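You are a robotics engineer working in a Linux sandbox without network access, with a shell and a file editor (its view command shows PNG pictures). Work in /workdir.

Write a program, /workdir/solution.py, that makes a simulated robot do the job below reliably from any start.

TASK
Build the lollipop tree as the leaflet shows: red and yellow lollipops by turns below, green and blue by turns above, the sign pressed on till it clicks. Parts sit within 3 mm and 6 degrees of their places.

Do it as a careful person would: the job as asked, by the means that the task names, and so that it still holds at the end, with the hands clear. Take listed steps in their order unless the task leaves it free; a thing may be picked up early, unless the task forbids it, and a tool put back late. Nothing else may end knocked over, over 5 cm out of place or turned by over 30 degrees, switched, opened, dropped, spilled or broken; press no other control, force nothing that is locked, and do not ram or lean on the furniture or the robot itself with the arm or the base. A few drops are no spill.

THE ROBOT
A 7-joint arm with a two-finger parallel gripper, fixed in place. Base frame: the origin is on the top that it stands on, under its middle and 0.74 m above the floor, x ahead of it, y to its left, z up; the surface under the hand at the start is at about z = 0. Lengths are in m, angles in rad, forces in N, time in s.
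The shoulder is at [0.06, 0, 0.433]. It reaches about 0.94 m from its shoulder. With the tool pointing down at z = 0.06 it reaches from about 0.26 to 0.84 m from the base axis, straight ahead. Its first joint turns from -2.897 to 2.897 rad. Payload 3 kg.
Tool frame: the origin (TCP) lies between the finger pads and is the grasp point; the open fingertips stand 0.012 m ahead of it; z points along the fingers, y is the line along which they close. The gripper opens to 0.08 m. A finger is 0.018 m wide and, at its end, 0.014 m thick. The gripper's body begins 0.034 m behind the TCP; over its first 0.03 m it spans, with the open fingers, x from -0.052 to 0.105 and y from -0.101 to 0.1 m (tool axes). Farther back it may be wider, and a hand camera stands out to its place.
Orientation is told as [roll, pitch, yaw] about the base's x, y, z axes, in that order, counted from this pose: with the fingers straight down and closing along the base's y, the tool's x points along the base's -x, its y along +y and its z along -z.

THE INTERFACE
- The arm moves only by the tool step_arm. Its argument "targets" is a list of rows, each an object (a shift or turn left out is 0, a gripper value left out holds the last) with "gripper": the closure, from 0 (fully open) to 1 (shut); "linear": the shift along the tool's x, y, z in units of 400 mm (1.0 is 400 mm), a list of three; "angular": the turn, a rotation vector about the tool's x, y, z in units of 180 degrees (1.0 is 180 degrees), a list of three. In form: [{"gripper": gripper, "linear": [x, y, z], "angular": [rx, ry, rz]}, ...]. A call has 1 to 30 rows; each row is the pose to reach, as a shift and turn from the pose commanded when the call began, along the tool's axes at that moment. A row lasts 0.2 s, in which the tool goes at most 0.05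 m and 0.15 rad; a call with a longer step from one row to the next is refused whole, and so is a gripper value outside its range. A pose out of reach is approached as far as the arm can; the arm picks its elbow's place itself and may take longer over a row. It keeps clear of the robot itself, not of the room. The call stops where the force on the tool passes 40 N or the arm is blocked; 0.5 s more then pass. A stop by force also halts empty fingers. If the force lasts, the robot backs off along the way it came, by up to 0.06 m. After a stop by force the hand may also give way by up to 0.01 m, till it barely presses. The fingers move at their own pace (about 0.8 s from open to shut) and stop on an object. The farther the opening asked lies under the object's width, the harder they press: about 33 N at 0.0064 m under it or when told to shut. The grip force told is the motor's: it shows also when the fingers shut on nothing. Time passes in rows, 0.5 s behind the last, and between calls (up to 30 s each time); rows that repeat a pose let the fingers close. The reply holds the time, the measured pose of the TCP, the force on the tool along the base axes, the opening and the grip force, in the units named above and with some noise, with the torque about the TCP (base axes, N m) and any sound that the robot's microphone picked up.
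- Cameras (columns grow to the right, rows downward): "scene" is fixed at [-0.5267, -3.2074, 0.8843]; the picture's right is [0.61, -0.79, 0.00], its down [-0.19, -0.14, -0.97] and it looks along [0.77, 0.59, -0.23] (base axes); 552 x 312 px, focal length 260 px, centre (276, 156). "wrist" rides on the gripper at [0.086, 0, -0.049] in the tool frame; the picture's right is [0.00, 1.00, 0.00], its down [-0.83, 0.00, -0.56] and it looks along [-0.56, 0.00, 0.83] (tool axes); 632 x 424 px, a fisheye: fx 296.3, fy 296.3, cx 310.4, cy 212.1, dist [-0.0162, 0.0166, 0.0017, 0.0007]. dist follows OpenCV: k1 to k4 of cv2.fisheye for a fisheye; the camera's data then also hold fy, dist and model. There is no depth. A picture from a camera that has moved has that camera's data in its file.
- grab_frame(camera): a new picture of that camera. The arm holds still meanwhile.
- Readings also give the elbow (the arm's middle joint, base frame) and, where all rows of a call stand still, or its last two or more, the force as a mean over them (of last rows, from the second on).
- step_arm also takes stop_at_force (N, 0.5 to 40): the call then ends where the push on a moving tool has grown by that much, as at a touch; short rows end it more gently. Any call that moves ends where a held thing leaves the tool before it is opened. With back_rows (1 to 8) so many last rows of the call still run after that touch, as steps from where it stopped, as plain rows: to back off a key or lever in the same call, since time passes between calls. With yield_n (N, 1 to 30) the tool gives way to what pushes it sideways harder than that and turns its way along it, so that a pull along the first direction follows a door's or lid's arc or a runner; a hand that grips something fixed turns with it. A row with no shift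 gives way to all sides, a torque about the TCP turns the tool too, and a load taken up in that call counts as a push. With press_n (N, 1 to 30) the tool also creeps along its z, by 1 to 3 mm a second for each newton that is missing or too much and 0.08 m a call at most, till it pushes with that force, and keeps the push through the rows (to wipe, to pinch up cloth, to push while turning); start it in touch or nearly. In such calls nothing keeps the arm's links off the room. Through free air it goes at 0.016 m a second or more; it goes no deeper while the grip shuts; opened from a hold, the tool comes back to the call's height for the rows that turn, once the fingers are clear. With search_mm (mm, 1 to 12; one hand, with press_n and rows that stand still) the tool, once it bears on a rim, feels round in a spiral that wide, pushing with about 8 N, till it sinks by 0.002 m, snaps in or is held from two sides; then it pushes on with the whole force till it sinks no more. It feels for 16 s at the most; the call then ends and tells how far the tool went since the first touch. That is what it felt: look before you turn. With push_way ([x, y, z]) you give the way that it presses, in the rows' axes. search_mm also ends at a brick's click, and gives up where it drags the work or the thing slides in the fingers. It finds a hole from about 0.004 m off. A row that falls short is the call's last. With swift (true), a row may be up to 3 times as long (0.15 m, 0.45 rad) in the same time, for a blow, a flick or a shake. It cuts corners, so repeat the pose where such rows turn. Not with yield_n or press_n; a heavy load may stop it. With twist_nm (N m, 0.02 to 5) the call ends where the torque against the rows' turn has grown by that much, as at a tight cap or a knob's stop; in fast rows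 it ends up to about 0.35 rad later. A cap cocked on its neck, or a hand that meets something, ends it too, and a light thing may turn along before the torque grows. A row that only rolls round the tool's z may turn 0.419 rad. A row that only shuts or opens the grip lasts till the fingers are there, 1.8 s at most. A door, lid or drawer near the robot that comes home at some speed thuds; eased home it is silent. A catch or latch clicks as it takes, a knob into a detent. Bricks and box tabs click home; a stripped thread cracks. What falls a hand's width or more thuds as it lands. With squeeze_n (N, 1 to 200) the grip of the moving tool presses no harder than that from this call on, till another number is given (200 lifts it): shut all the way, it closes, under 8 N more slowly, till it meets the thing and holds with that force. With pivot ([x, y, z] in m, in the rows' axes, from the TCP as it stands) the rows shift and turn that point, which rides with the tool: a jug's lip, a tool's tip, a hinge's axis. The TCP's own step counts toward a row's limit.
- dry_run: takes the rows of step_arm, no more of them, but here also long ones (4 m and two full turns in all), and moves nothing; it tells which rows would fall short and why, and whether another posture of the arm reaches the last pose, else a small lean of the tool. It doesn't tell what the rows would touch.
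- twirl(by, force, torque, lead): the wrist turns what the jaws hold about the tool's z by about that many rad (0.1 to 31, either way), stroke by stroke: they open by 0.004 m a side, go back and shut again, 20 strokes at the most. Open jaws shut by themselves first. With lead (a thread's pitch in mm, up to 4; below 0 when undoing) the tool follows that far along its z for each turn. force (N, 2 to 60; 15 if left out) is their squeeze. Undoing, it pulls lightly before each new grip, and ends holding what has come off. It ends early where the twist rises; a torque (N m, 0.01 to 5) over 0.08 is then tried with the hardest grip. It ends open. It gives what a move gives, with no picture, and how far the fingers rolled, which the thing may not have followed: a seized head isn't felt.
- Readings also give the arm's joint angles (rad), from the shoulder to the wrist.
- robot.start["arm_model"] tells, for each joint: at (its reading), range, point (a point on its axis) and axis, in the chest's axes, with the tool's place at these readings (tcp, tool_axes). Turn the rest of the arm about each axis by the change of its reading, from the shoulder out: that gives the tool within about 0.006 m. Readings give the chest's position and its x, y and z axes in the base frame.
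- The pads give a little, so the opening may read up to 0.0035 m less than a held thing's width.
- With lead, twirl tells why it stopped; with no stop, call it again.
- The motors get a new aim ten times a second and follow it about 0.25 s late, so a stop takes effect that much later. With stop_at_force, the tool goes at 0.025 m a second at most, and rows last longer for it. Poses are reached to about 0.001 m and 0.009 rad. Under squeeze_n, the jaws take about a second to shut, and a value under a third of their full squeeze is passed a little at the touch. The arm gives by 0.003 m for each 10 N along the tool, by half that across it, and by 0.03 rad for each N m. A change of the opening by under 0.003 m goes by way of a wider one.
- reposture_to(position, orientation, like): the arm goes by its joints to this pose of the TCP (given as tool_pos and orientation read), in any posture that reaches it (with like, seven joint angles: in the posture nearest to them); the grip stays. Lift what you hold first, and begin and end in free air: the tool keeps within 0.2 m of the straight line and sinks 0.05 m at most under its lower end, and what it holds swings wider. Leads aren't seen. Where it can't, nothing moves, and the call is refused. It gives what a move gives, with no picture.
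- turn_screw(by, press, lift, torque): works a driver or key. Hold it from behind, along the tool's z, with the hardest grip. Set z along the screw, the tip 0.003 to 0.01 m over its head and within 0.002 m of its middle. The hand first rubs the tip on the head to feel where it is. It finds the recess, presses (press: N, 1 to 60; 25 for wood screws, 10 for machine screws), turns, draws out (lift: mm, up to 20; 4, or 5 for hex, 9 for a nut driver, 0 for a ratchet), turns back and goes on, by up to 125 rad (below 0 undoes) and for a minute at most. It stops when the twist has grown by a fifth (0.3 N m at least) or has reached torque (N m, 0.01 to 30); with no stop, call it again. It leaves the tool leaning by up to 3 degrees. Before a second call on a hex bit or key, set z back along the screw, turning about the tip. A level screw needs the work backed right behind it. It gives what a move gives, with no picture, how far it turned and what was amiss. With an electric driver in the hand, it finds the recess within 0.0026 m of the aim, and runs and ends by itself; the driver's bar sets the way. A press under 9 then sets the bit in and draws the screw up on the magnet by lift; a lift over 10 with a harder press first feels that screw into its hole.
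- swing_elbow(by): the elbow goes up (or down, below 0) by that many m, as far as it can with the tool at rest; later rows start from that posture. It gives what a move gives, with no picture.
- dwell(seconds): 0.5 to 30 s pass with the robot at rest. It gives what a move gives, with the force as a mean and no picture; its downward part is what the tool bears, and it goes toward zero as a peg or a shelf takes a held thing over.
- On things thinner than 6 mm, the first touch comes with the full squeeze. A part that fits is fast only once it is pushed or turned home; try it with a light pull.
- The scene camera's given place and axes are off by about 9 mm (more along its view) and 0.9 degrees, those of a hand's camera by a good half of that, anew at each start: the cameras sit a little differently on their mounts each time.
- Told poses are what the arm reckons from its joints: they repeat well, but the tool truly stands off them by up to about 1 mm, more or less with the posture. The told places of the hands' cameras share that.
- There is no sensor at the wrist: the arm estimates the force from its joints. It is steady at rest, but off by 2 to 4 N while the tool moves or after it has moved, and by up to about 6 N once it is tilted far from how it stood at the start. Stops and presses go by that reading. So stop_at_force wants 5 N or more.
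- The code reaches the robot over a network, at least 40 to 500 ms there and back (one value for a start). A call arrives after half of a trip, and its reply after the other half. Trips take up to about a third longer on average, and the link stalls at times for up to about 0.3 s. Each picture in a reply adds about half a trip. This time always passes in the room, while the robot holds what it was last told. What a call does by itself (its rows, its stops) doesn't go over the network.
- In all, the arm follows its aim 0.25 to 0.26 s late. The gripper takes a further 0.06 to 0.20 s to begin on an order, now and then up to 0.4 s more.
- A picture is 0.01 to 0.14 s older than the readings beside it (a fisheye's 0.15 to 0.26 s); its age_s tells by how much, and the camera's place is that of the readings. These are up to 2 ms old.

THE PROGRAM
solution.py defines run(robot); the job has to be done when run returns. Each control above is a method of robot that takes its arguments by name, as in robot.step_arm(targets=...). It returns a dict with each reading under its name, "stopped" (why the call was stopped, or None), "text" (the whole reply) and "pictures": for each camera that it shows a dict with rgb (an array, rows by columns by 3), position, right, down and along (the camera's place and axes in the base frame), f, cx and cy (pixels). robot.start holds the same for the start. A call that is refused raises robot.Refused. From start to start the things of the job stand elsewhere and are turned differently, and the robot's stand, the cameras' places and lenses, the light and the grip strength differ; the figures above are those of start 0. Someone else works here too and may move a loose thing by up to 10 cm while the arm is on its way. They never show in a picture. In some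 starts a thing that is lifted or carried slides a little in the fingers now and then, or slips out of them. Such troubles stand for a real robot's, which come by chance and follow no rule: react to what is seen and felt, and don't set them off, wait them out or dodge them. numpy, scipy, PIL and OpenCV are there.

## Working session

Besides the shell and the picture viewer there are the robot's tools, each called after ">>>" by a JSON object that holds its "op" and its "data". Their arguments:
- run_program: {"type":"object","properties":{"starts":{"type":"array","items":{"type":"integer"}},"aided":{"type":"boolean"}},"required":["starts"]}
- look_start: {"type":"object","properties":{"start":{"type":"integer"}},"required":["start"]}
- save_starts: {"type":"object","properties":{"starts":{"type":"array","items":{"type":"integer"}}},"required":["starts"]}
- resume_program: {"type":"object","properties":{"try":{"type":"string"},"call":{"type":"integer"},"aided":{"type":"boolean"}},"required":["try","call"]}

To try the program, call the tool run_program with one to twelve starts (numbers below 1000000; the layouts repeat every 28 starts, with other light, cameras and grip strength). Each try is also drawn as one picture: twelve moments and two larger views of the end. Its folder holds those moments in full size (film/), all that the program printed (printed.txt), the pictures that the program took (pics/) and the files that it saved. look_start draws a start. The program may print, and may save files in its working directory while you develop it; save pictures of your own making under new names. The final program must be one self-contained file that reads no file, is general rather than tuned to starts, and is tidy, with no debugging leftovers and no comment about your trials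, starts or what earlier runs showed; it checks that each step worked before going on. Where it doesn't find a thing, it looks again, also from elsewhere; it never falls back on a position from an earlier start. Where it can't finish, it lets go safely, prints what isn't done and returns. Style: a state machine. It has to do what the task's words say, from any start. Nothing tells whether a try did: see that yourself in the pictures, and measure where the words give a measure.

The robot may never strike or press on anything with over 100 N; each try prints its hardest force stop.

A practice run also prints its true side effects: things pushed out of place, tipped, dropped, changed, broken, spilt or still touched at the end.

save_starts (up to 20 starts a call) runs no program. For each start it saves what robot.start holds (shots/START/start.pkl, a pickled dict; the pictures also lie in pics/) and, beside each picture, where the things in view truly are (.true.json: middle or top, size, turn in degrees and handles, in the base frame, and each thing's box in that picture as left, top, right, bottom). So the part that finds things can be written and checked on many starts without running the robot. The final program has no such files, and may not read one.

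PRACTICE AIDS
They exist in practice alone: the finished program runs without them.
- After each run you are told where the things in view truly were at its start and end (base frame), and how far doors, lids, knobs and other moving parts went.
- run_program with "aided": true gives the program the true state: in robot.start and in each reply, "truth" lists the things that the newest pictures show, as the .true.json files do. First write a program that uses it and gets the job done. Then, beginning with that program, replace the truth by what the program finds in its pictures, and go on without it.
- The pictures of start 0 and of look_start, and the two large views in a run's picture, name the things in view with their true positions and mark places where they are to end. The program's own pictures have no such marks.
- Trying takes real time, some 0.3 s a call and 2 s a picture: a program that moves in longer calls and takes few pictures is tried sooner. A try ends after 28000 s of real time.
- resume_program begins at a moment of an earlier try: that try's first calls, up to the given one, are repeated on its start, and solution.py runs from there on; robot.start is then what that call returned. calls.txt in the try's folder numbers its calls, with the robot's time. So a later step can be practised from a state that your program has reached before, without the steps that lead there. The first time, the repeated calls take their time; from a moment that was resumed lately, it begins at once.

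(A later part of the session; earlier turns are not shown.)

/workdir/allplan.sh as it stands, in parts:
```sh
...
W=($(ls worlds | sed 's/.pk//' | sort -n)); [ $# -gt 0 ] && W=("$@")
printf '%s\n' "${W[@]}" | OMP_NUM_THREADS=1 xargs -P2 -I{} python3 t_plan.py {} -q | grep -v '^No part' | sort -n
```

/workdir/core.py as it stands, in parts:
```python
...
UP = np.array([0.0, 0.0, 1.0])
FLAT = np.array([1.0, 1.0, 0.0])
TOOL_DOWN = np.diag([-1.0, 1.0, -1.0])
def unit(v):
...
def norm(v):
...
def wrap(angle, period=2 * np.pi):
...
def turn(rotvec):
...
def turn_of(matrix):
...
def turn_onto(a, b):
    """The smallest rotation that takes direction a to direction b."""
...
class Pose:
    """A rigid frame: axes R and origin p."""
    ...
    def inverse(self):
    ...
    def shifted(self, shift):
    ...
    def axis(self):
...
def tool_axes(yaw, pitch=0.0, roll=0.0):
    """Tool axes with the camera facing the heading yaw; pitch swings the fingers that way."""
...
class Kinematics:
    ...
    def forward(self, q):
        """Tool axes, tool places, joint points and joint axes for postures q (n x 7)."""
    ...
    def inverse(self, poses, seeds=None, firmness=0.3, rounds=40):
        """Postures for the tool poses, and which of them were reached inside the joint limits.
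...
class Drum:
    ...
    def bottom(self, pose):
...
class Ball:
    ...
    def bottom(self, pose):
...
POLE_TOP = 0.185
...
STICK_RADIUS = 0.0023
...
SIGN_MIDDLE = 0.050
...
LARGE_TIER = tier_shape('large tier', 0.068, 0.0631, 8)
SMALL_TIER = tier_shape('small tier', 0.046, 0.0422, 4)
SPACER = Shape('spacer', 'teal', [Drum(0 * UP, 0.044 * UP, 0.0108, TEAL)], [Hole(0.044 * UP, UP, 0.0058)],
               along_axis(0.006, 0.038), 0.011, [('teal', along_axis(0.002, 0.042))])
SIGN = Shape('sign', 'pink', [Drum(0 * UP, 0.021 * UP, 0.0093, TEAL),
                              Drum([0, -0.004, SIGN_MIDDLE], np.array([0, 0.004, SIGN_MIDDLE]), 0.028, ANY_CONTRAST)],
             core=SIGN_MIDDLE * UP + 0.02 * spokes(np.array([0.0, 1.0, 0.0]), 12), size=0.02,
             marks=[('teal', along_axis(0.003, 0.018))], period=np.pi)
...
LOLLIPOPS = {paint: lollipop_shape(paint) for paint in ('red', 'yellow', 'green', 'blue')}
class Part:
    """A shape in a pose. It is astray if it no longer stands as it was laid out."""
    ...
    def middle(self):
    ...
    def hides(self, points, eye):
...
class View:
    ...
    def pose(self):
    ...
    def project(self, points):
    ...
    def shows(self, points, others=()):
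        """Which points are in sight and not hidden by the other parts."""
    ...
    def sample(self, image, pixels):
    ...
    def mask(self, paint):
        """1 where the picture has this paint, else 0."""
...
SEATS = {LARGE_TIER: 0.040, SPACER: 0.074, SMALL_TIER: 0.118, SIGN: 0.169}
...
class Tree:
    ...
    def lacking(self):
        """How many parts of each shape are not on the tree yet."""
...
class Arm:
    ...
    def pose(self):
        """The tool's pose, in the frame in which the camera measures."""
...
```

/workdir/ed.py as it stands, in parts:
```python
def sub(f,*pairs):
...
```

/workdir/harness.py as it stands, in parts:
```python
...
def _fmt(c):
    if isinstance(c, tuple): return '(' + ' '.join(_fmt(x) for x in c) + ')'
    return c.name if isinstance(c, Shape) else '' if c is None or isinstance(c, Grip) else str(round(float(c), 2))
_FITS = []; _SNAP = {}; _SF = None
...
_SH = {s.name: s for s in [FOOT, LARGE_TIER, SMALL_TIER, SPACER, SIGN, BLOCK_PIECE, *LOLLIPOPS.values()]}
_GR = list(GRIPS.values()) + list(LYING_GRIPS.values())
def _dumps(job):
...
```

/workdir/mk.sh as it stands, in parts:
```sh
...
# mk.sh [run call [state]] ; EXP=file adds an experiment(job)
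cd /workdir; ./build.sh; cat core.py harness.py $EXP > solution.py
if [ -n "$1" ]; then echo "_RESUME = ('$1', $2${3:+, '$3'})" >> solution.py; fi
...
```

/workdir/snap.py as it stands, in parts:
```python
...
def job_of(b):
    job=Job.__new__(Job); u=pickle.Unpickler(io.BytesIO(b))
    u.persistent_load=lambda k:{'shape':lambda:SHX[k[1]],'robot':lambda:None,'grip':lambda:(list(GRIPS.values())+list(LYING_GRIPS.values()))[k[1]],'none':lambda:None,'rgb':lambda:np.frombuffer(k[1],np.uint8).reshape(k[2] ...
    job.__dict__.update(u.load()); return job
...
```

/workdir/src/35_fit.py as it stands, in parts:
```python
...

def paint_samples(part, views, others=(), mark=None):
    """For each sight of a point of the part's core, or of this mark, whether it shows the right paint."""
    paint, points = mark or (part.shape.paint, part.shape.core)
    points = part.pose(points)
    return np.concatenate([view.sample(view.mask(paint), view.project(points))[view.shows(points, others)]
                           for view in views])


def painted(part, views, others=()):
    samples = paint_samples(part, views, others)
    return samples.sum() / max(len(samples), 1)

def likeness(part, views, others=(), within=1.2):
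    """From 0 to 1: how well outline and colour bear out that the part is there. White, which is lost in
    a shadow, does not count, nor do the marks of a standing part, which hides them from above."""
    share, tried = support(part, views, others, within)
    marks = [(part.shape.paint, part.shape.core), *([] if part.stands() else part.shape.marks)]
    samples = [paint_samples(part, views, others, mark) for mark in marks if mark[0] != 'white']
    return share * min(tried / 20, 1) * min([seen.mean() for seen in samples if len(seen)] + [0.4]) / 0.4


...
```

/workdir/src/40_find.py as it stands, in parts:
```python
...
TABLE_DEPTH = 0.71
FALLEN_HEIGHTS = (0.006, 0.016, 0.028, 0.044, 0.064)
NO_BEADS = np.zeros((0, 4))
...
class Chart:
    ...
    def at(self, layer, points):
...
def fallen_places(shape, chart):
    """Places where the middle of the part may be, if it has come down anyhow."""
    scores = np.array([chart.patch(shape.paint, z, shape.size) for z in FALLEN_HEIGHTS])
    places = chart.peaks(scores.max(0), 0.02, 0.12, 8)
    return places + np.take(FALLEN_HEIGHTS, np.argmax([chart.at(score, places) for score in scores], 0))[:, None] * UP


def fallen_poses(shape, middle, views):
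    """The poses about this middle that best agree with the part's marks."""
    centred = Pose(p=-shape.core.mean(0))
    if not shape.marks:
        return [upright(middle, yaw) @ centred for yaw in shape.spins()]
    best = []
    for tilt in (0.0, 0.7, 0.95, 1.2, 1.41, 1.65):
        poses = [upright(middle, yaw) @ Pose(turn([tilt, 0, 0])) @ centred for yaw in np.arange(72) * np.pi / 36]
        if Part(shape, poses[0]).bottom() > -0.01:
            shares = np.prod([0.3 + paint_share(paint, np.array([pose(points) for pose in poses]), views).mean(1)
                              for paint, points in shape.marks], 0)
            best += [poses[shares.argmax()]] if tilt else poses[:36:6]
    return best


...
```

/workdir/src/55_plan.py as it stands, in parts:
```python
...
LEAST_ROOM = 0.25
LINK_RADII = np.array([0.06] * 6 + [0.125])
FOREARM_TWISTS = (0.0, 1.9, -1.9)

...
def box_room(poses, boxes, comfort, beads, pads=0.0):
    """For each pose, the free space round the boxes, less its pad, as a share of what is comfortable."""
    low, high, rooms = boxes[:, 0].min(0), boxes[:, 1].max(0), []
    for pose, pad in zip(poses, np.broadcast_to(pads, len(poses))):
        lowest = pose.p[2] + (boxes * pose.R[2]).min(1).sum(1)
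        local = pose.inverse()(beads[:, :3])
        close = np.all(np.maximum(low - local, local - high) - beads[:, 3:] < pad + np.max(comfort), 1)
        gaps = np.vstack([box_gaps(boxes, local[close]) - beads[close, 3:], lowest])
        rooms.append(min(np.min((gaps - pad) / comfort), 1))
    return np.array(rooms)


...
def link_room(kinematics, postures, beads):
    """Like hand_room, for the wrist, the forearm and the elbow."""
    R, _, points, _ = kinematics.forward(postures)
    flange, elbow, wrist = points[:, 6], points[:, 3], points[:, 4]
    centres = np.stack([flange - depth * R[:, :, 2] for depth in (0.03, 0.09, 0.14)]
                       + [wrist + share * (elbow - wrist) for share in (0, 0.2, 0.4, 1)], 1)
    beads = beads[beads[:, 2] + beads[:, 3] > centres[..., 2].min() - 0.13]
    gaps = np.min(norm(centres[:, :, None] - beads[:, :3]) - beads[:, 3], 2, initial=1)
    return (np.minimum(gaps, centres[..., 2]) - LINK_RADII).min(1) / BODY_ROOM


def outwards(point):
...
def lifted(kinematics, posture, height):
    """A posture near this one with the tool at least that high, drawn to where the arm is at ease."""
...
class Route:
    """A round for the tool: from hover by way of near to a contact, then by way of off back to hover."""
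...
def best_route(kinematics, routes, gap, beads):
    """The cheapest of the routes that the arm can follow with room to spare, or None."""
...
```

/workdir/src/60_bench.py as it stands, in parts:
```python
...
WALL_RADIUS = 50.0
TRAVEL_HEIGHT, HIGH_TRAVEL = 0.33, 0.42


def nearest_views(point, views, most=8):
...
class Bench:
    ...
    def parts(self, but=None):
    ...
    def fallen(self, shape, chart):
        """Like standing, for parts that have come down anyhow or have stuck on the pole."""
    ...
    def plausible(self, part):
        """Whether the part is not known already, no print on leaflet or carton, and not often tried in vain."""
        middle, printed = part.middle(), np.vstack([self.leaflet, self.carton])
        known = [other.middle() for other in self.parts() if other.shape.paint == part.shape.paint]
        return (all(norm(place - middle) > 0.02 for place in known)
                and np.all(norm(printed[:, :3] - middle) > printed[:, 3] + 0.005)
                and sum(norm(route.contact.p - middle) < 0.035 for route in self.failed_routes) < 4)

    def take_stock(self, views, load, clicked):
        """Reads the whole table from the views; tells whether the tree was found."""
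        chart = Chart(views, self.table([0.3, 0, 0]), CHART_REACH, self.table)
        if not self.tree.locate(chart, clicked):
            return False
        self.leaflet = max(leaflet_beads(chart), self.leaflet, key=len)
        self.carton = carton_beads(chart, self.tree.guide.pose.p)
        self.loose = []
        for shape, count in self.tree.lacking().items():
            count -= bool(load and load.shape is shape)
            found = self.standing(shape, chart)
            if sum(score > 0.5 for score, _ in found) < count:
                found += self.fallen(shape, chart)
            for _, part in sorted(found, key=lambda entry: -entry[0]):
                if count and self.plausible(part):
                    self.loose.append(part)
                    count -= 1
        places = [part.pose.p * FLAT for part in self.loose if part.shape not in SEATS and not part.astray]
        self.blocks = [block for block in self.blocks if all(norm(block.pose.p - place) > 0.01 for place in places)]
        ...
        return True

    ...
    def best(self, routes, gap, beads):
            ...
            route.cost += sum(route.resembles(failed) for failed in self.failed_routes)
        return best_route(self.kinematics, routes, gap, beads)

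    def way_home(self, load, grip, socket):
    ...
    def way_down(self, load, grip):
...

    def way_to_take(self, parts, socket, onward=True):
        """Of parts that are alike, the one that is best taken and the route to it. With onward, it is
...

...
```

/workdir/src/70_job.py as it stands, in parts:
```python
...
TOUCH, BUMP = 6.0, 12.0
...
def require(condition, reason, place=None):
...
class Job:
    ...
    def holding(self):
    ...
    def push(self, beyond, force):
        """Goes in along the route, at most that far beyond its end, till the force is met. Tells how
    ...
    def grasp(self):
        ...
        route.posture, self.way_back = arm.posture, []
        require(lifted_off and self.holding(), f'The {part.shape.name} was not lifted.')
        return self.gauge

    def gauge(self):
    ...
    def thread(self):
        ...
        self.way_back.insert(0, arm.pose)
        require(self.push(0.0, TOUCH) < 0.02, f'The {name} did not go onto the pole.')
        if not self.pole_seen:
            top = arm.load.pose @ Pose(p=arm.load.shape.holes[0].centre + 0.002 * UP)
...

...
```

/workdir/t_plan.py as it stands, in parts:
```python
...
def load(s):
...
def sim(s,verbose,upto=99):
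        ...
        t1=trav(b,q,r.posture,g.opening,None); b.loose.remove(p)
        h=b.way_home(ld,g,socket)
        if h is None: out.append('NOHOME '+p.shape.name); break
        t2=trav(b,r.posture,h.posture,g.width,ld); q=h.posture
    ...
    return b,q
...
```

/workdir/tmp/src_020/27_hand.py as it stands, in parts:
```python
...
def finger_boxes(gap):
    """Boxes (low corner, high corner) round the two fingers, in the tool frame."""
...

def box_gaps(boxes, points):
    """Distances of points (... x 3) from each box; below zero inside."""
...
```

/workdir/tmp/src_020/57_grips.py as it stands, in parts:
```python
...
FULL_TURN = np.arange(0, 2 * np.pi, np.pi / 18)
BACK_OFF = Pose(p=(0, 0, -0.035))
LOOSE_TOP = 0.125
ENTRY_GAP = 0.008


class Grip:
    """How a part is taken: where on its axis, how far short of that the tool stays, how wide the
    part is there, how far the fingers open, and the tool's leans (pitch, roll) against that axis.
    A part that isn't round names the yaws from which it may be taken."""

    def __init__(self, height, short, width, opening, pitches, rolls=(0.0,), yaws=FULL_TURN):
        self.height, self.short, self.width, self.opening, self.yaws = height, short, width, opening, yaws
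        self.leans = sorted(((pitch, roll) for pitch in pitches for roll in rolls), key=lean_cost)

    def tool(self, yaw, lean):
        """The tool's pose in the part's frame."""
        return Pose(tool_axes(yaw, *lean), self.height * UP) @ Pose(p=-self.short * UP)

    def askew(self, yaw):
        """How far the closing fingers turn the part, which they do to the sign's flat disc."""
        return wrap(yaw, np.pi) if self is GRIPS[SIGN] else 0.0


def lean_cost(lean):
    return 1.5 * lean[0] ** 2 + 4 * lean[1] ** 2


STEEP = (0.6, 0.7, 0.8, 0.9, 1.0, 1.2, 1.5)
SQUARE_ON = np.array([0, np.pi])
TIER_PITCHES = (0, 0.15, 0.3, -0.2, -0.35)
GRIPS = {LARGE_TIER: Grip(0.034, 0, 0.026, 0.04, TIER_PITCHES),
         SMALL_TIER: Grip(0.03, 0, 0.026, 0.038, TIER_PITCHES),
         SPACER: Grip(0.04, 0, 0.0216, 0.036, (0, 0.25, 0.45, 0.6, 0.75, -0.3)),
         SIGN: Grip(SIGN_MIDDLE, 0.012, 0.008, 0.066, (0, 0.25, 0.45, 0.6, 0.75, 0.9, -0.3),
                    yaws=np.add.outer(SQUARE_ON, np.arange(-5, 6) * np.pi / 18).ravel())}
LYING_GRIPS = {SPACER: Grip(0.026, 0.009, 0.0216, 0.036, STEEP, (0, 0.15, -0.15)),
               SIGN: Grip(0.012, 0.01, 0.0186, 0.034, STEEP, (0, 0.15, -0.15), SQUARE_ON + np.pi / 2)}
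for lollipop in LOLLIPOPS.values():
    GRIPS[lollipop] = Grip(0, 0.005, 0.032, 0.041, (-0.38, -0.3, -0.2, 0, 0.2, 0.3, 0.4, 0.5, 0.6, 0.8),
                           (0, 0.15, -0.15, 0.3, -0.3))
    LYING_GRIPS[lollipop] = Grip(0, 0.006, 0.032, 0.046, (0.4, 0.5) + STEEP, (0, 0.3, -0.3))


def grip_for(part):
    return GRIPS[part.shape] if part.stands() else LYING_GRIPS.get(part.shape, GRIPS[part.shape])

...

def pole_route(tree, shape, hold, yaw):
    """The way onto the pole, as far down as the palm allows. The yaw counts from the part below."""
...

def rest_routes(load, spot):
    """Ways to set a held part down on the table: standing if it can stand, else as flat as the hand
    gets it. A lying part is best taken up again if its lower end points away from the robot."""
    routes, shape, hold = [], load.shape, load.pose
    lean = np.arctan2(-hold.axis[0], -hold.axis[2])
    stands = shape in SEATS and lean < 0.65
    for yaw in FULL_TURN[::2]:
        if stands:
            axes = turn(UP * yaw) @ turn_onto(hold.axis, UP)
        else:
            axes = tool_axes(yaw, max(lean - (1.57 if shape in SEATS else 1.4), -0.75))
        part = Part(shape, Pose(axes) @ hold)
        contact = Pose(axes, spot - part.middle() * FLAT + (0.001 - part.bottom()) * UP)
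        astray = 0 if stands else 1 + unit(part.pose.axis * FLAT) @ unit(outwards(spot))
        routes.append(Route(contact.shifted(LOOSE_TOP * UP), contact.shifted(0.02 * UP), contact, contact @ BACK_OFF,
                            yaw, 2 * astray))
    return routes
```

View /workdir/tmp/m1.png

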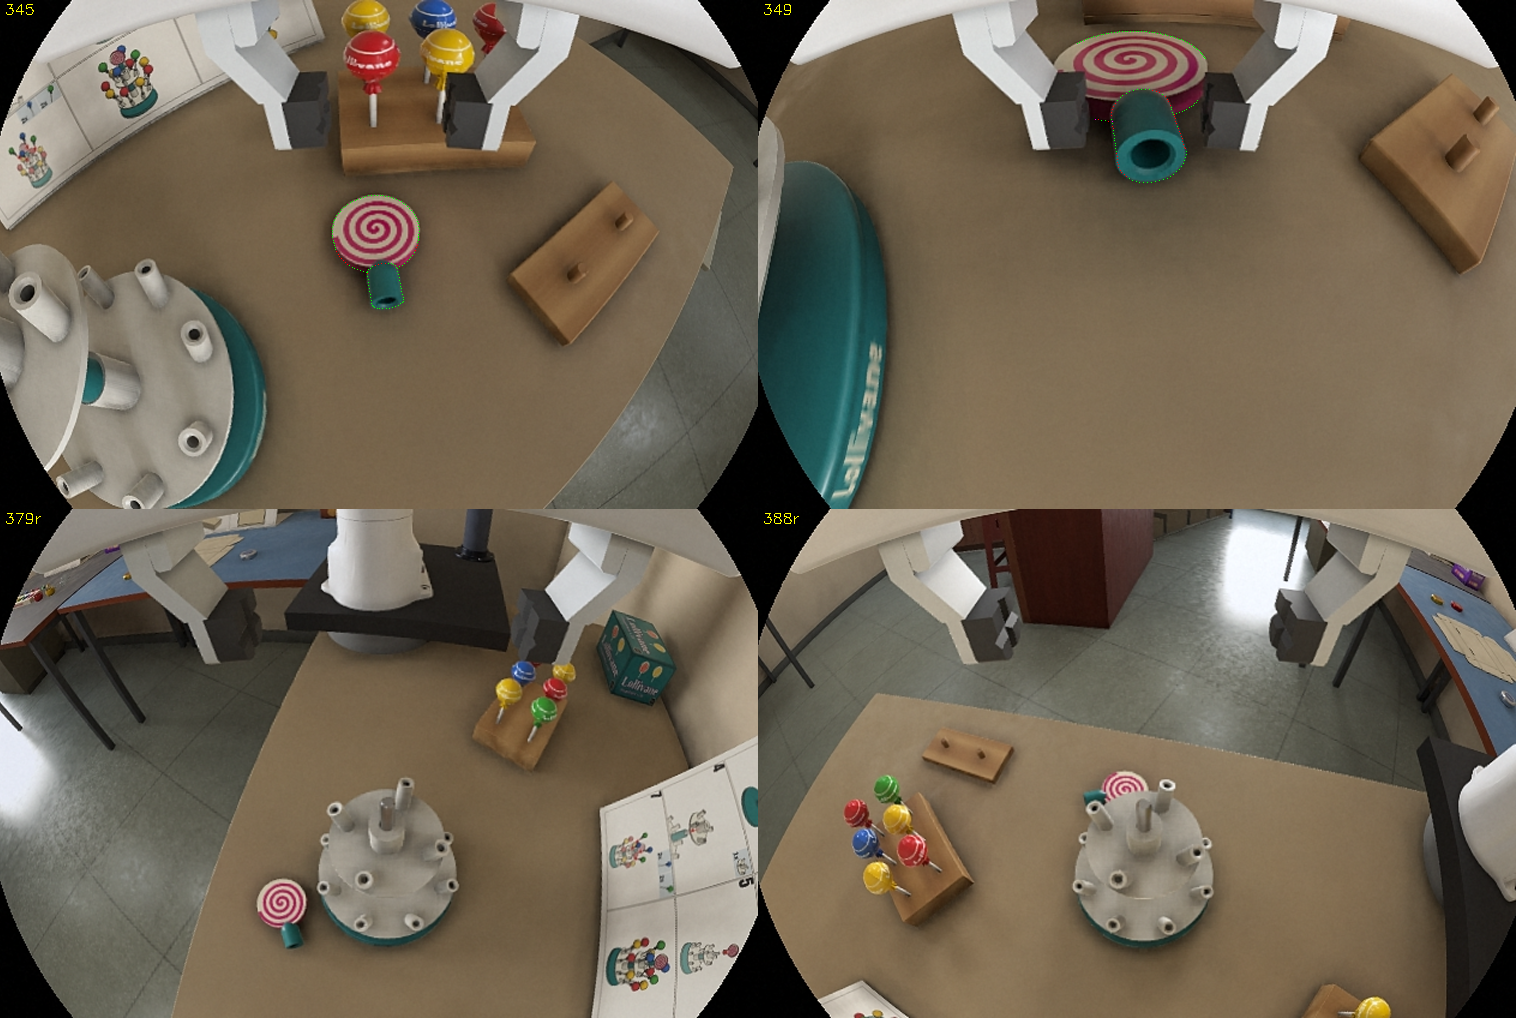

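```bash
cd /workdir && python3 - <<'E'
from ed import sub
sub('src/35_fit.py','''def paint_samples(part, views, others=(), mark=None):
    """For each sight of a point of the part's core, or of this mark, whether it shows the right paint."""
    paint, points = mark or (part.shape.paint, part.shape.core)
    points = part.pose(points)
    return np.concatenate([view.sample(view.mask(paint), view.project(points))[view.shows(points, others)]
                           for view in views])
''','''def paint_samples(part, views, others=(), mark=None):
    """For each sight of a point of the part's core, or of this mark, whether it shows the right paint."""
    paint, points = mark or (part.shape.paint, part.shape.core)
    points, samples = part.pose(points), []
    for view in views:
        eye, shown = view.pose.p, view.shows(points, others)
        if mark:
            shown &= ~part.hides(points + 0.013 * unit(eye - points), eye)
        samples.append(view.sample(view.mask(paint), view.project(points))[shown])
    return np.concatenate(samples)
''','''there. White, which is lost in
    a shadow, does not count, nor do the marks of a standing part, which hides them from above."""''','''there. A white mark, which is
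    lost in a shadow, does not count."""''',
'''    marks = [(part.shape.paint, part.shape.core), *([] if part.stands() else part.shape.marks)]
    samples = [paint_samples(part, views, others, mark) for mark in marks if mark[0] != 'white']
''','''    samples = [paint_samples(part, views, others, mark) for mark in part.shape.marks if mark[0] != 'white']
    samples += [paint_samples(part, views, others)] * (part.shape.paint != 'white')
''')
sub('src/55_plan.py','''    R, _, points, _ = kinematics.forward(postures)
    flange, elbow, wrist = points[:, 6], points[:, 3], points[:, 4]
    centres = np.stack([flange - depth * R[:, :, 2] for depth in (0.03, 0.09, 0.14)]
                       + [wrist + share * (elbow - wrist) for share in (0, 0.2, 0.4, 1)], 1)
''','''    R, _, points, axes = kinematics.forward(postures)
    flange, elbow, wrist, bulge = points[:, 6], points[:, 3], points[:, 5], axes[:, 5]
    centres = np.stack([flange - depth * R[:, :, 2] for depth in (0.03, 0.09, 0.14)]
                       + [wrist + share * (elbow - wrist) + side * bulge for share, side in ARM_BEADS], 1)
''','''LINK_RADII = np.array([0.06] * 6 + [0.125])
''','''ARM_BEADS = ((0, 0), (0, 0.078), (0.2, 0.03), (0.2, 0.07), (0.4, 0.04), (0.6, 0), (1, 0))
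LINK_RADII = np.array([0.06] * 9 + [0.125])
''')
s=open('src/57_grips.py').read()
a=s.index('class Grip:'); b=s.index('def pole_route')
s=s[:a]+'''class Grip:
    """How a part is taken: where on its axis, how far short of that the tool stays, how wide the
    part is there, how far the fingers open, and the tool's leans (pitch, roll) against that axis,
    of which those nearest to the ideal pitch are best. A part that isn't round names the yaws from
    which it may be taken."""

    def __init__(self, height, short, width, opening, pitches, rolls=(0.0,), yaws=FULL_TURN, ideal=0.0):
        self.height, self.short, self.width, self.opening = height, short, width, opening
        self.leans, self.yaws, self.ideal = list(itertools.product(pitches, rolls)), yaws, ideal

    def cost(self, lean):
        return 1.5 * (abs(lean[0]) - self.ideal) ** 2 + (0.3 if self.ideal else 4) * lean[1] ** 2

    def tool(self, yaw, lean):
        """The tool's pose in the part's frame."""
        return Pose(tool_axes(yaw, *lean), self.height * UP) @ Pose(p=-self.short * UP)

    def askew(self, yaw):
        """How far the closing fingers turn the part, which they do to the sign's flat disc."""
        return wrap(yaw, np.pi) if self is GRIPS[SIGN] else 0.0


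def either_way(*angles):
    return sorted({sign * angle for angle in angles for sign in (1, -1)})


STEEP = (0.6, 0.7, 0.8, 0.9, 1.0, 1.2, 1.5)
ACROSS = either_way(0.7, 1.0, 1.3, 1.55, 1.85, 2.2)
SQUARE_ON = np.array([0, np.pi])
TIER_PITCHES = (0, 0.15, 0.3, -0.2, -0.35)
GRIPS = {LARGE_TIER: Grip(0.031, 0, 0.026, 0.04, TIER_PITCHES),
         SMALL_TIER: Grip(0.028, 0, 0.026, 0.038, TIER_PITCHES),
         SPACER: Grip(0.037, 0, 0.0216, 0.036, (0, 0.25, 0.45, 0.6, 0.75, -0.3)),
         SIGN: Grip(SIGN_MIDDLE, 0.004, 0.008, 0.066, (0, 0.25, 0.45, 0.6, 0.75, 0.9, -0.3),
                    yaws=np.add.outer(SQUARE_ON, np.arange(-5, 6) * np.pi / 18).ravel())}
LYING_GRIPS = {SPACER: Grip(0.028, 0, 0.0216, 0.036, STEEP),
               SIGN: Grip(0.011, 0, 0.0186, 0.034, STEEP, yaws=SQUARE_ON + np.pi / 2)}
ASIDE_GRIPS = {SPACER: [Grip(0.022, 0, 0.0216, 0.034, ACROSS, ideal=1.55),
                        Grip(0.022, 0, 0.044, 0.056, (0, np.pi), either_way(np.pi / 2), ideal=1.55)],
               SIGN: [Grip(0.011, 0, 0.0186, 0.032, ACROSS, yaws=SQUARE_ON + np.pi / 2, ideal=1.55),
                      Grip(SIGN_MIDDLE, 0, 0.056, 0.068, either_way(1.2, 1.55, 1.9), either_way(0, 0.3, 0.6, 0.9),
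                           SQUARE_ON + np.pi / 2, ideal=1.55)]}
for lollipop in LOLLIPOPS.values():
    GRIPS[lollipop] = Grip(0, 0.002, 0.032, 0.041, (-0.38, -0.3, -0.2, 0, 0.2, 0.3, 0.4, 0.5, 0.6, 0.8),
                           either_way(0, 0.15, 0.3))
    LYING_GRIPS[lollipop] = Grip(0, 0.002, 0.032, 0.046, (0.4, 0.5) + STEEP, either_way(0, 0.3))
    ASIDE_GRIPS[lollipop] = [Grip(0, 0.003, 0.032, 0.043, [0.3, 0.5] + ACROSS, either_way(0, 0.35, 0.7, 1.0), ideal=1.4),
                             Grip(-0.05, 0, 2 * STICK_RADIUS, 0.018, ACROSS, ideal=1.4)]


def takes(part, aside):
    """The ways to take the part, each a grip and a lean, the best ones first. A part that is only
    to be put aside may be taken in more ways than one that is to go onto the tree."""
    grips = [GRIPS[part.shape]]
    if part.shape in LYING_GRIPS and not (part.stands() and part.shape in SEATS):
        grips = ASIDE_GRIPS[part.shape] if aside else grips if part.stands() else [LYING_GRIPS[part.shape]]
    return sorted(((grip, lean) for grip in grips for lean in grip.leans), key=lambda take: take[0].cost(take[1]))


def pick_route(part, grip, yaw, lean):
    """The way to a part. Near the table, the fingers stop short by as much as they have to."""
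    grasp = part.pose @ grip.tool(yaw, lean)
    shortfall = max(TIP_CLEARANCE - lowest(grasp, finger_boxes(grip.opening)).min(), 0)
    grasp = grasp @ Pose(p=UP * shortfall / min(grasp.axis[2], -0.5))
    out = outwards(grasp.p)
    off = grasp.shifted(0.035 * (part.pose.axis if part.stands() else UP))
    rise = max(LOOSE_TOP - 0.035 - part.bottom(), 0.02)
    hover = off.shifted(rise * UP + unit(out) * np.clip(0.27 - norm(out), 0, 0.04))
    cost = 2 * grip.askew(yaw) ** 2 + (shortfall / 0.009) ** 6
    return Route(hover, grasp @ BACK_OFF, grasp, off, (grip, yaw, lean), cost)


def pick_routes(part, grip, lean):
    routes = [pick_route(part, grip, yaw, lean) for yaw in grip.yaws
              if (part.pose @ grip.tool(yaw, lean)).axis[2] < -0.5]
    return [route for route in routes if route.cost < 3]


'''+s[b:]
a=s.index('def rest_routes')
s=s[:a]+'''def rest_routes(load, spot):
    """Ways to set a held part down on the table: standing if it can stand, else as flat as the hand
    gets it. A lying part is best taken up again if its lower end points away from the robot."""
    routes, shape, hanging = [], load.shape, TOOL_DOWN @ load.pose.axis
    stands = shape in SEATS and hanging[2] > 0.8
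    tilt = 0.0 if stands else 1.57 if shape in SEATS else 1.41
    level = unit(hanging * FLAT + [-0.05, 0, 0])
    lean = turn_of(turn_onto(hanging, np.sin(tilt) * level + np.cos(tilt) * UP))
    for yaw in FULL_TURN[::2]:
        axes = turn(UP * yaw) @ turn(unit(lean) * min(norm(lean), 0.75)) @ TOOL_DOWN
        part = Part(shape, Pose(axes) @ load.pose)
        contact = Pose(axes, spot - part.middle() * FLAT + (0.001 - part.bottom()) * UP)
        contact.p[2] += max(TIP_CLEARANCE - lowest(contact, finger_boxes(0.05)).min(), 0)
        astray = 0 if stands else 1 + unit(part.pose.axis * FLAT) @ unit(outwards(spot))
        routes.append(Route(contact.shifted(LOOSE_TOP * UP), contact.shifted(0.02 * UP), contact, contact @ BACK_OFF,
                            yaw, 2 * astray))
    return routes
'''
s=s.replace("ENTRY_GAP = 0.008\n","ENTRY_GAP = 0.008\nTIP_CLEARANCE = 0.0025\n")
open('src/57_grips.py','w').write(s)
sub('src/27_hand.py','''def box_gaps(''','''def lowest(pose, boxes):
    """The height of each box's lowest corner."""
    return pose.p[2] + (boxes * pose.R[2]).min(1).sum(1)


def box_gaps(''')
sub('src/55_plan.py','''        lowest = pose.p[2] + (boxes * pose.R[2]).min(1).sum(1)
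''','','beads[close, 3:], lowest])','beads[close, 3:], lowest(pose, boxes)])')
s=open('src/60_bench.py').read()
a=s.index('    def way_to_take')
s=s[:a]+'''    def way_to_take(self, parts, socket):
        """Of parts that are alike, the one that is best taken, and the route to it. Unless it is to be
        put ASIDE, it is taken in such a way that it can go on to its place."""
        best, least, beads = None, np.inf, self.beads()
        for grip, lean in takes(parts[0], socket is ASIDE) if parts else ():
            cost = grip.cost(lean)
            if cost + 0.2 >= least:
                break
            picks = [(part, self.best(pick_routes(part, grip, lean), grip.opening, beads)) for part in parts]
            part, route = min(picks, key=lambda pick: pick[1].cost if pick[1] else np.inf)
            cost += route.cost if route else np.inf
            if socket is not ASIDE and cost < least:
                home = self.way_home(Part(part.shape, grip.tool(0.0, lean).inverse()), grip, socket)
                cost += home.cost if home else np.inf
            if cost < least:
                best, least = (part, route, socket), cost
        return best

    def plans(self):
        """Ways to go on: (part, route to it, socket) or None. Parts that are astray come first, while
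        the choice of sockets is widest, be it only to lay them down better. The last resort is to
        clear away what stands next to a part that can't be got at."""
        wanted = self.tree.wanted()
        due = [part for part in self.loose if part.shape in dict(wanted)]
        for part in due:
            if part.astray:
                yield from (self.way_to_take([part], socket) for shape, socket in wanted if shape is part.shape)
                yield self.way_to_take([part], ASIDE)
        for shape, socket in wanted:
            yield self.way_to_take([part for part in due if part.shape is shape and not part.astray], socket)
        for part in due:
            near = sorted((other for other in self.loose if not other.astray), key=lambda other: norm(other.middle() - part.middle()))
            yield from (self.way_to_take([other], ASIDE) for other in near if norm(other.middle() - part.middle()) < 0.1)
'''
s=s.replace("TRAVEL_HEIGHT, HIGH_TRAVEL = 0.33, 0.42\n","TRAVEL_HEIGHT, HIGH_TRAVEL = 0.33, 0.42\nASIDE = 'aside'\n")
s=s.replace("""        return best_route(self.kinematics, routes, gap, beads)""","""        return best_route(self.kinematics, routes, gap, beads) if routes else None""")
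open('src/60_bench.py','w').write(s)
sub('src/60_bench.py',"known = [other.middle() for other in self.parts() if other.shape.paint == part.shape.paint]","known = [other.middle() for other in self.tree.parts() + self.loose]",
'''        self.loose = []
        for shape, count in self.tree.lacking().items():
            count -= bool(load and load.shape is shape)
            found = self.standing(shape, chart)
            if sum(score > 0.5 for score, _ in found) < count:
                found += self.fallen(shape, chart)
            for _, part in sorted(found, key=lambda entry: -entry[0]):
                if count and self.plausible(part):
                    self.loose.append(part)
                    count -= 1
''','''        self.loose, found, counts = [], [], self.tree.lacking()
        if load:
            counts[load.shape] = counts.get(load.shape, 1) - 1
        for shape, count in counts.items():
            standing = self.standing(shape, chart)
            found += standing + (self.fallen(shape, chart) if sum(score > 0.5 for score, _ in standing) < count else [])
        for _, part in sorted(found, key=lambda entry: -entry[0] + 0.15 * entry[1].astray):
            if counts[part.shape] and self.plausible(part):
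                self.loose.append(part)
                counts[part.shape] -= 1
''')
sub('src/70_job.py',"""        require(lifted_off and self.holding(), f'The {part.shape.name} was not lifted.')
        return self.gauge
""","""        require(lifted_off and self.holding(), f'The {part.shape.name} was not lifted.')
        return self.lay_down if self.socket is ASIDE else self.gauge
""","""        require(self.push(0.0, TOUCH) < 0.02, f'The {name} did not go onto the pole.')
""","""        if self.push(0.0, TOUCH) > 0.003:
            threaded = (arm.pose @ arm.load.pose).p[2] < POLE_TOP - 0.006
            require(threaded and self.push(0.0, BUMP) < 0.02, f'The {name} did not go onto the pole.')
""")
sub('src/40_find.py',"(0.006, 0.016, 0.028, 0.044, 0.064)","(0.006, 0.016, 0.028, 0.044, 0.064, 0.09, 0.115)","0.02, 0.12, 8)","0.02, 0.12, 10)","(0.0, 0.7, 0.95, 1.2, 1.41, 1.65)","(0.0, 0.4, 0.7, 0.95, 1.2, 1.41, 1.65)")
sub('harness.py',"_GR = list(GRIPS.values()) + list(LYING_GRIPS.values())","_GR = list(GRIPS.values()) + list(LYING_GRIPS.values()) + sum(ASIDE_GRIPS.values(), [])",
"return c.name if isinstance(c, Shape) else","return c if isinstance(c, str) else c.name if isinstance(c, Shape) else")
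sub('snap.py',"list(LYING_GRIPS.values()))","list(LYING_GRIPS.values())+sum(ASIDE_GRIPS.values(),[]))")
sub('t_plan.py',"        h=b.way_home(ld,g,socket)\n","""        if socket is ASIDE:
            h=b.way_down(ld,g); out.append(f'ASIDE:{p.shape.paint}{r.cost:.1f}<{lean[0]},{lean[1]}>/{h and round(h.cost,1)}')
            if not h: break
            p.pose=h.contact@ld.pose; p.astray=True; b.loose.append(p); b.spots=np.array([x for x in b.spots if norm(x-p.middle()*FLAT)>0.09]); q=h.posture
            if n>24: break
            continue
        h=b.way_home(ld,g,socket)
""")
E
./build.sh; (./allplan.sh 3 2 4 19 10 21 27 6 > tmp/plan1.txt 2>&1 &) ; sleep 560; cat tmp/plan1.txt
```

```text
2 170s 0.0/0.0 0.7/0.0<0.45,0.0> 0.0/0.0 0.5/0.0<0.45,0.0> 0.3/[0.4]^0.4<-0.2,0> 0.3/[0.7]0.2<-0.2,0> 0.3/0.0<-0.2,0> 0.3/0.0<-0.2,0> 0.5/0.2<0.5,0> 0.5/0.0<0.6,0> 0.6/0.1<0.6,0> 4.1/0.0<0.2,0.15>T 0.3/[0.7]^0.4<-0.2,0> 0.3/0.1 0.4/0.4<0.8,0> 0.5/[0.8]0.1<0.8,0>
3 101s 0.0/0.0 0.0/0.0<0.25,0.0> 0.1/0.0 0.5/0.0<0.25,0.0> 0.3/[0.8]^0.1<-0.2,0> 0.3/[0.5]0.1<-0.2,0> 0.3/0.0<-0.2,0> 0.3/0.1<-0.2,0> 0.6/0.0<0.6,0> 0.4/0.4<0.8,0> 1.1/0.3<0.6,0> ASIDE:blue0.1<-1.0,0>/0.9 ASIDE:green0.1<-1.0,0>/1.3 2.0/2.2<0.8,-0.15> 1.6/0.6<0.8,0>T 0.6/0.8<0.8,0>T 0.3/0.0 0.3/0.0
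4 135s 0.0/0.0 0.0/0.0<0.25,0.0> 0.0/0.0 0.5/0.0<0.25,0.0> 0.3/[0.7]0.1<-0.2,0> 0.3/^0.1<-0.2,0> 0.3/[0.8]0.2 0.3/0.0<-0.2,0> 0.4/0.3<0.6,0> 0.5/0.0<0.5,0> 3.4/0.0T 0.8/0.2<0.6,0> 0.3/0.1<-0.2,0> 0.3/[0.6]0.1 0.8/[0.8]0.0<0.8,0> 0.6/0.0<0.6,0>
6 96s 0.8/0.0<0.3,0.0> 0.0/0.0<-0.3,0.0> 0.0/0.0 0.6/0.0<0.45,0.0> 0.3/^0.1<-0.2,0> 0.3/[0.6]^0.2<-0.2,0> 0.6/[0.8]0.0<-0.2,0> 0.3/0.0<-0.2,0> 0.4/0.0<-0.2,0> 1.5/0.1<-0.3,0> 1.9/0.0<0.3,-0.15> 0.5/0.0<0.4,0> 0.3/0.3<-0.2,0> 0.3/0.1<-0.2,0> 0.4/0.2<0.4,0> 0.3/0.0<0.4,0>
10 130s 0.0/0.0 0.2/0.0<0.45,0.0> 0.1/0.0<0.15,0.0> 0.5/0.0<0.45,0.0> 0.3/[0.7]0.1<-0.3,0> 0.3/[0.7]^0.1<-0.2,0> 0.3/0.2 0.3/0.0<-0.2,0> 0.7/0.3<-0.38,0> 0.4/0.2<0.5,0> 1.5/0.0<0.2,0>T 3.1/0.0<0.2,0.15>T 0.3/0.1<-0.2,0> 0.3/[0.6]0.1 0.4/[0.8]0.1<0.8,0> 0.6/0.0<0.6,0>
19 152s 0.0/0.0 0.1/0.0<0.25,0.0> 0.1/0.0 0.5/0.0<0.45,0.0> 0.3/[0.8]^0.3<-0.2,0> 0.3/[0.6]0.3<-0.2,0> 0.3/[0.8]0.2<-0.2,0> 0.3/[0.7]0.0<-0.2,0> 0.8/0.0<0.4,0> 0.6/0.2<0.6,0> 0.9/0.0<0.5,0> 3.3/0.0<0,0.15>T 0.3/0.2<-0.2,0> 0.3/[0.7]0.1 0.4/[0.8]0.0<0.8,0> 0.4/0.3<0.8,0>
21 128s 0.0/0.0 0.9/0.0<-0.3,0.0>T 0.1/0.0 0.6/0.0<0.75,0.0> 0.3/0.0<-0.2,0> 0.3/[0.8]0.0<-0.2,0> 0.3/0.2 0.3/0.0<-0.2,0> 0.4/0.2<0.5,0> 0.3/0.0<0.5,0> 1.0/0.0<0.5,0> 2.5/0.0<-0.2,0>T 0.3/0.1<-0.2,0> 0.3/[0.7]0.1 0.5/[0.8]0.0<0.8,0> 0.6/0.0<0.5,0>
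27 169s 0.6/0.0<-0.35,0.0> 0.0/0.0<0.25,0.0> 0.0/0.0 FAIL sign 0.4/[0.8]^0.4<-0.38,0> 0.3/[0.8]0.5 0.3/0.2<-0.2,0> 0.3/[0.8]0.1<-0.2,0> 1.5/0.1<-0.3,0> 1.0/0.1<-0.2,0> 1.5/0.0<0.2,0>T 1.5/0.1<-0.2,0.15> 0.3/0.6<-0.3,0> 0.3/0.2 0.6/[0.8]0.3<-0.2,0> 0.6/0.0<0.4,0>
```

```bash
cd /workdir && ls && wc -l src/* && cat build.sh mk.sh
```

```text
allplan.sh
build.sh
core.py
data
dev.py
ed.py
exp_head.py
geomfit.py
harness.py
lay.py
lib0.py
lib1.py
mk.sh
mkheld.py
mkworld.py
pics
rec.py
runs
shots
show.py
snap.py
solution.py
src
src_bak_ctx
start0
t_a.py
t_b.py
t_cal.py
t_d2.py
t_d3.py
t_d4.py
t_d5.py
t_d6.py
t_d7.py
t_d8.py
t_d9.py
t_diag.py
t_dims.py
t_find.py
t_g.py
t_g2.py
t_g3.py
t_g4.py
t_gauge.py
t_gauge2.py
t_held.py
t_lol.py
t_plan.py
t_seek.py
t_slips.py
t_stock.py
t_t.py
t_tab.py
t_v.py
t_x.py
tmp
tools_montage.py
worlds
    9 src/00_head.py
   88 src/10_geometry.py
   77 src/20_kinematics.py
  190 src/25_shapes.py
   83 src/26_kit.py
   35 src/27_hand.py
  102 src/30_camera.py
  182 src/35_fit.py
  154 src/40_find.py
  142 src/45_tree.py
   96 src/50_arm.py
  165 src/55_plan.py
  136 src/57_grips.py
  182 src/60_bench.py
  352 src/70_job.py
 1993 total
#!/bin/bash
cd /workdir
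python3 - <<'PY'
import glob
open('core.py','w').write('\n\n'.join(open(f).read() for f in sorted(glob.glob('src/*.py'))))
PY
#!/bin/bash
# mk.sh [run call [state]] ; EXP=file adds an experiment(job)
cd /workdir; ./build.sh; cat core.py harness.py $EXP > solution.py
if [ -n "$1" ]; then echo "_RESUME = ('$1', $2${3:+, '$3'})" >> solution.py; fi
python3 -c "import solution"
```

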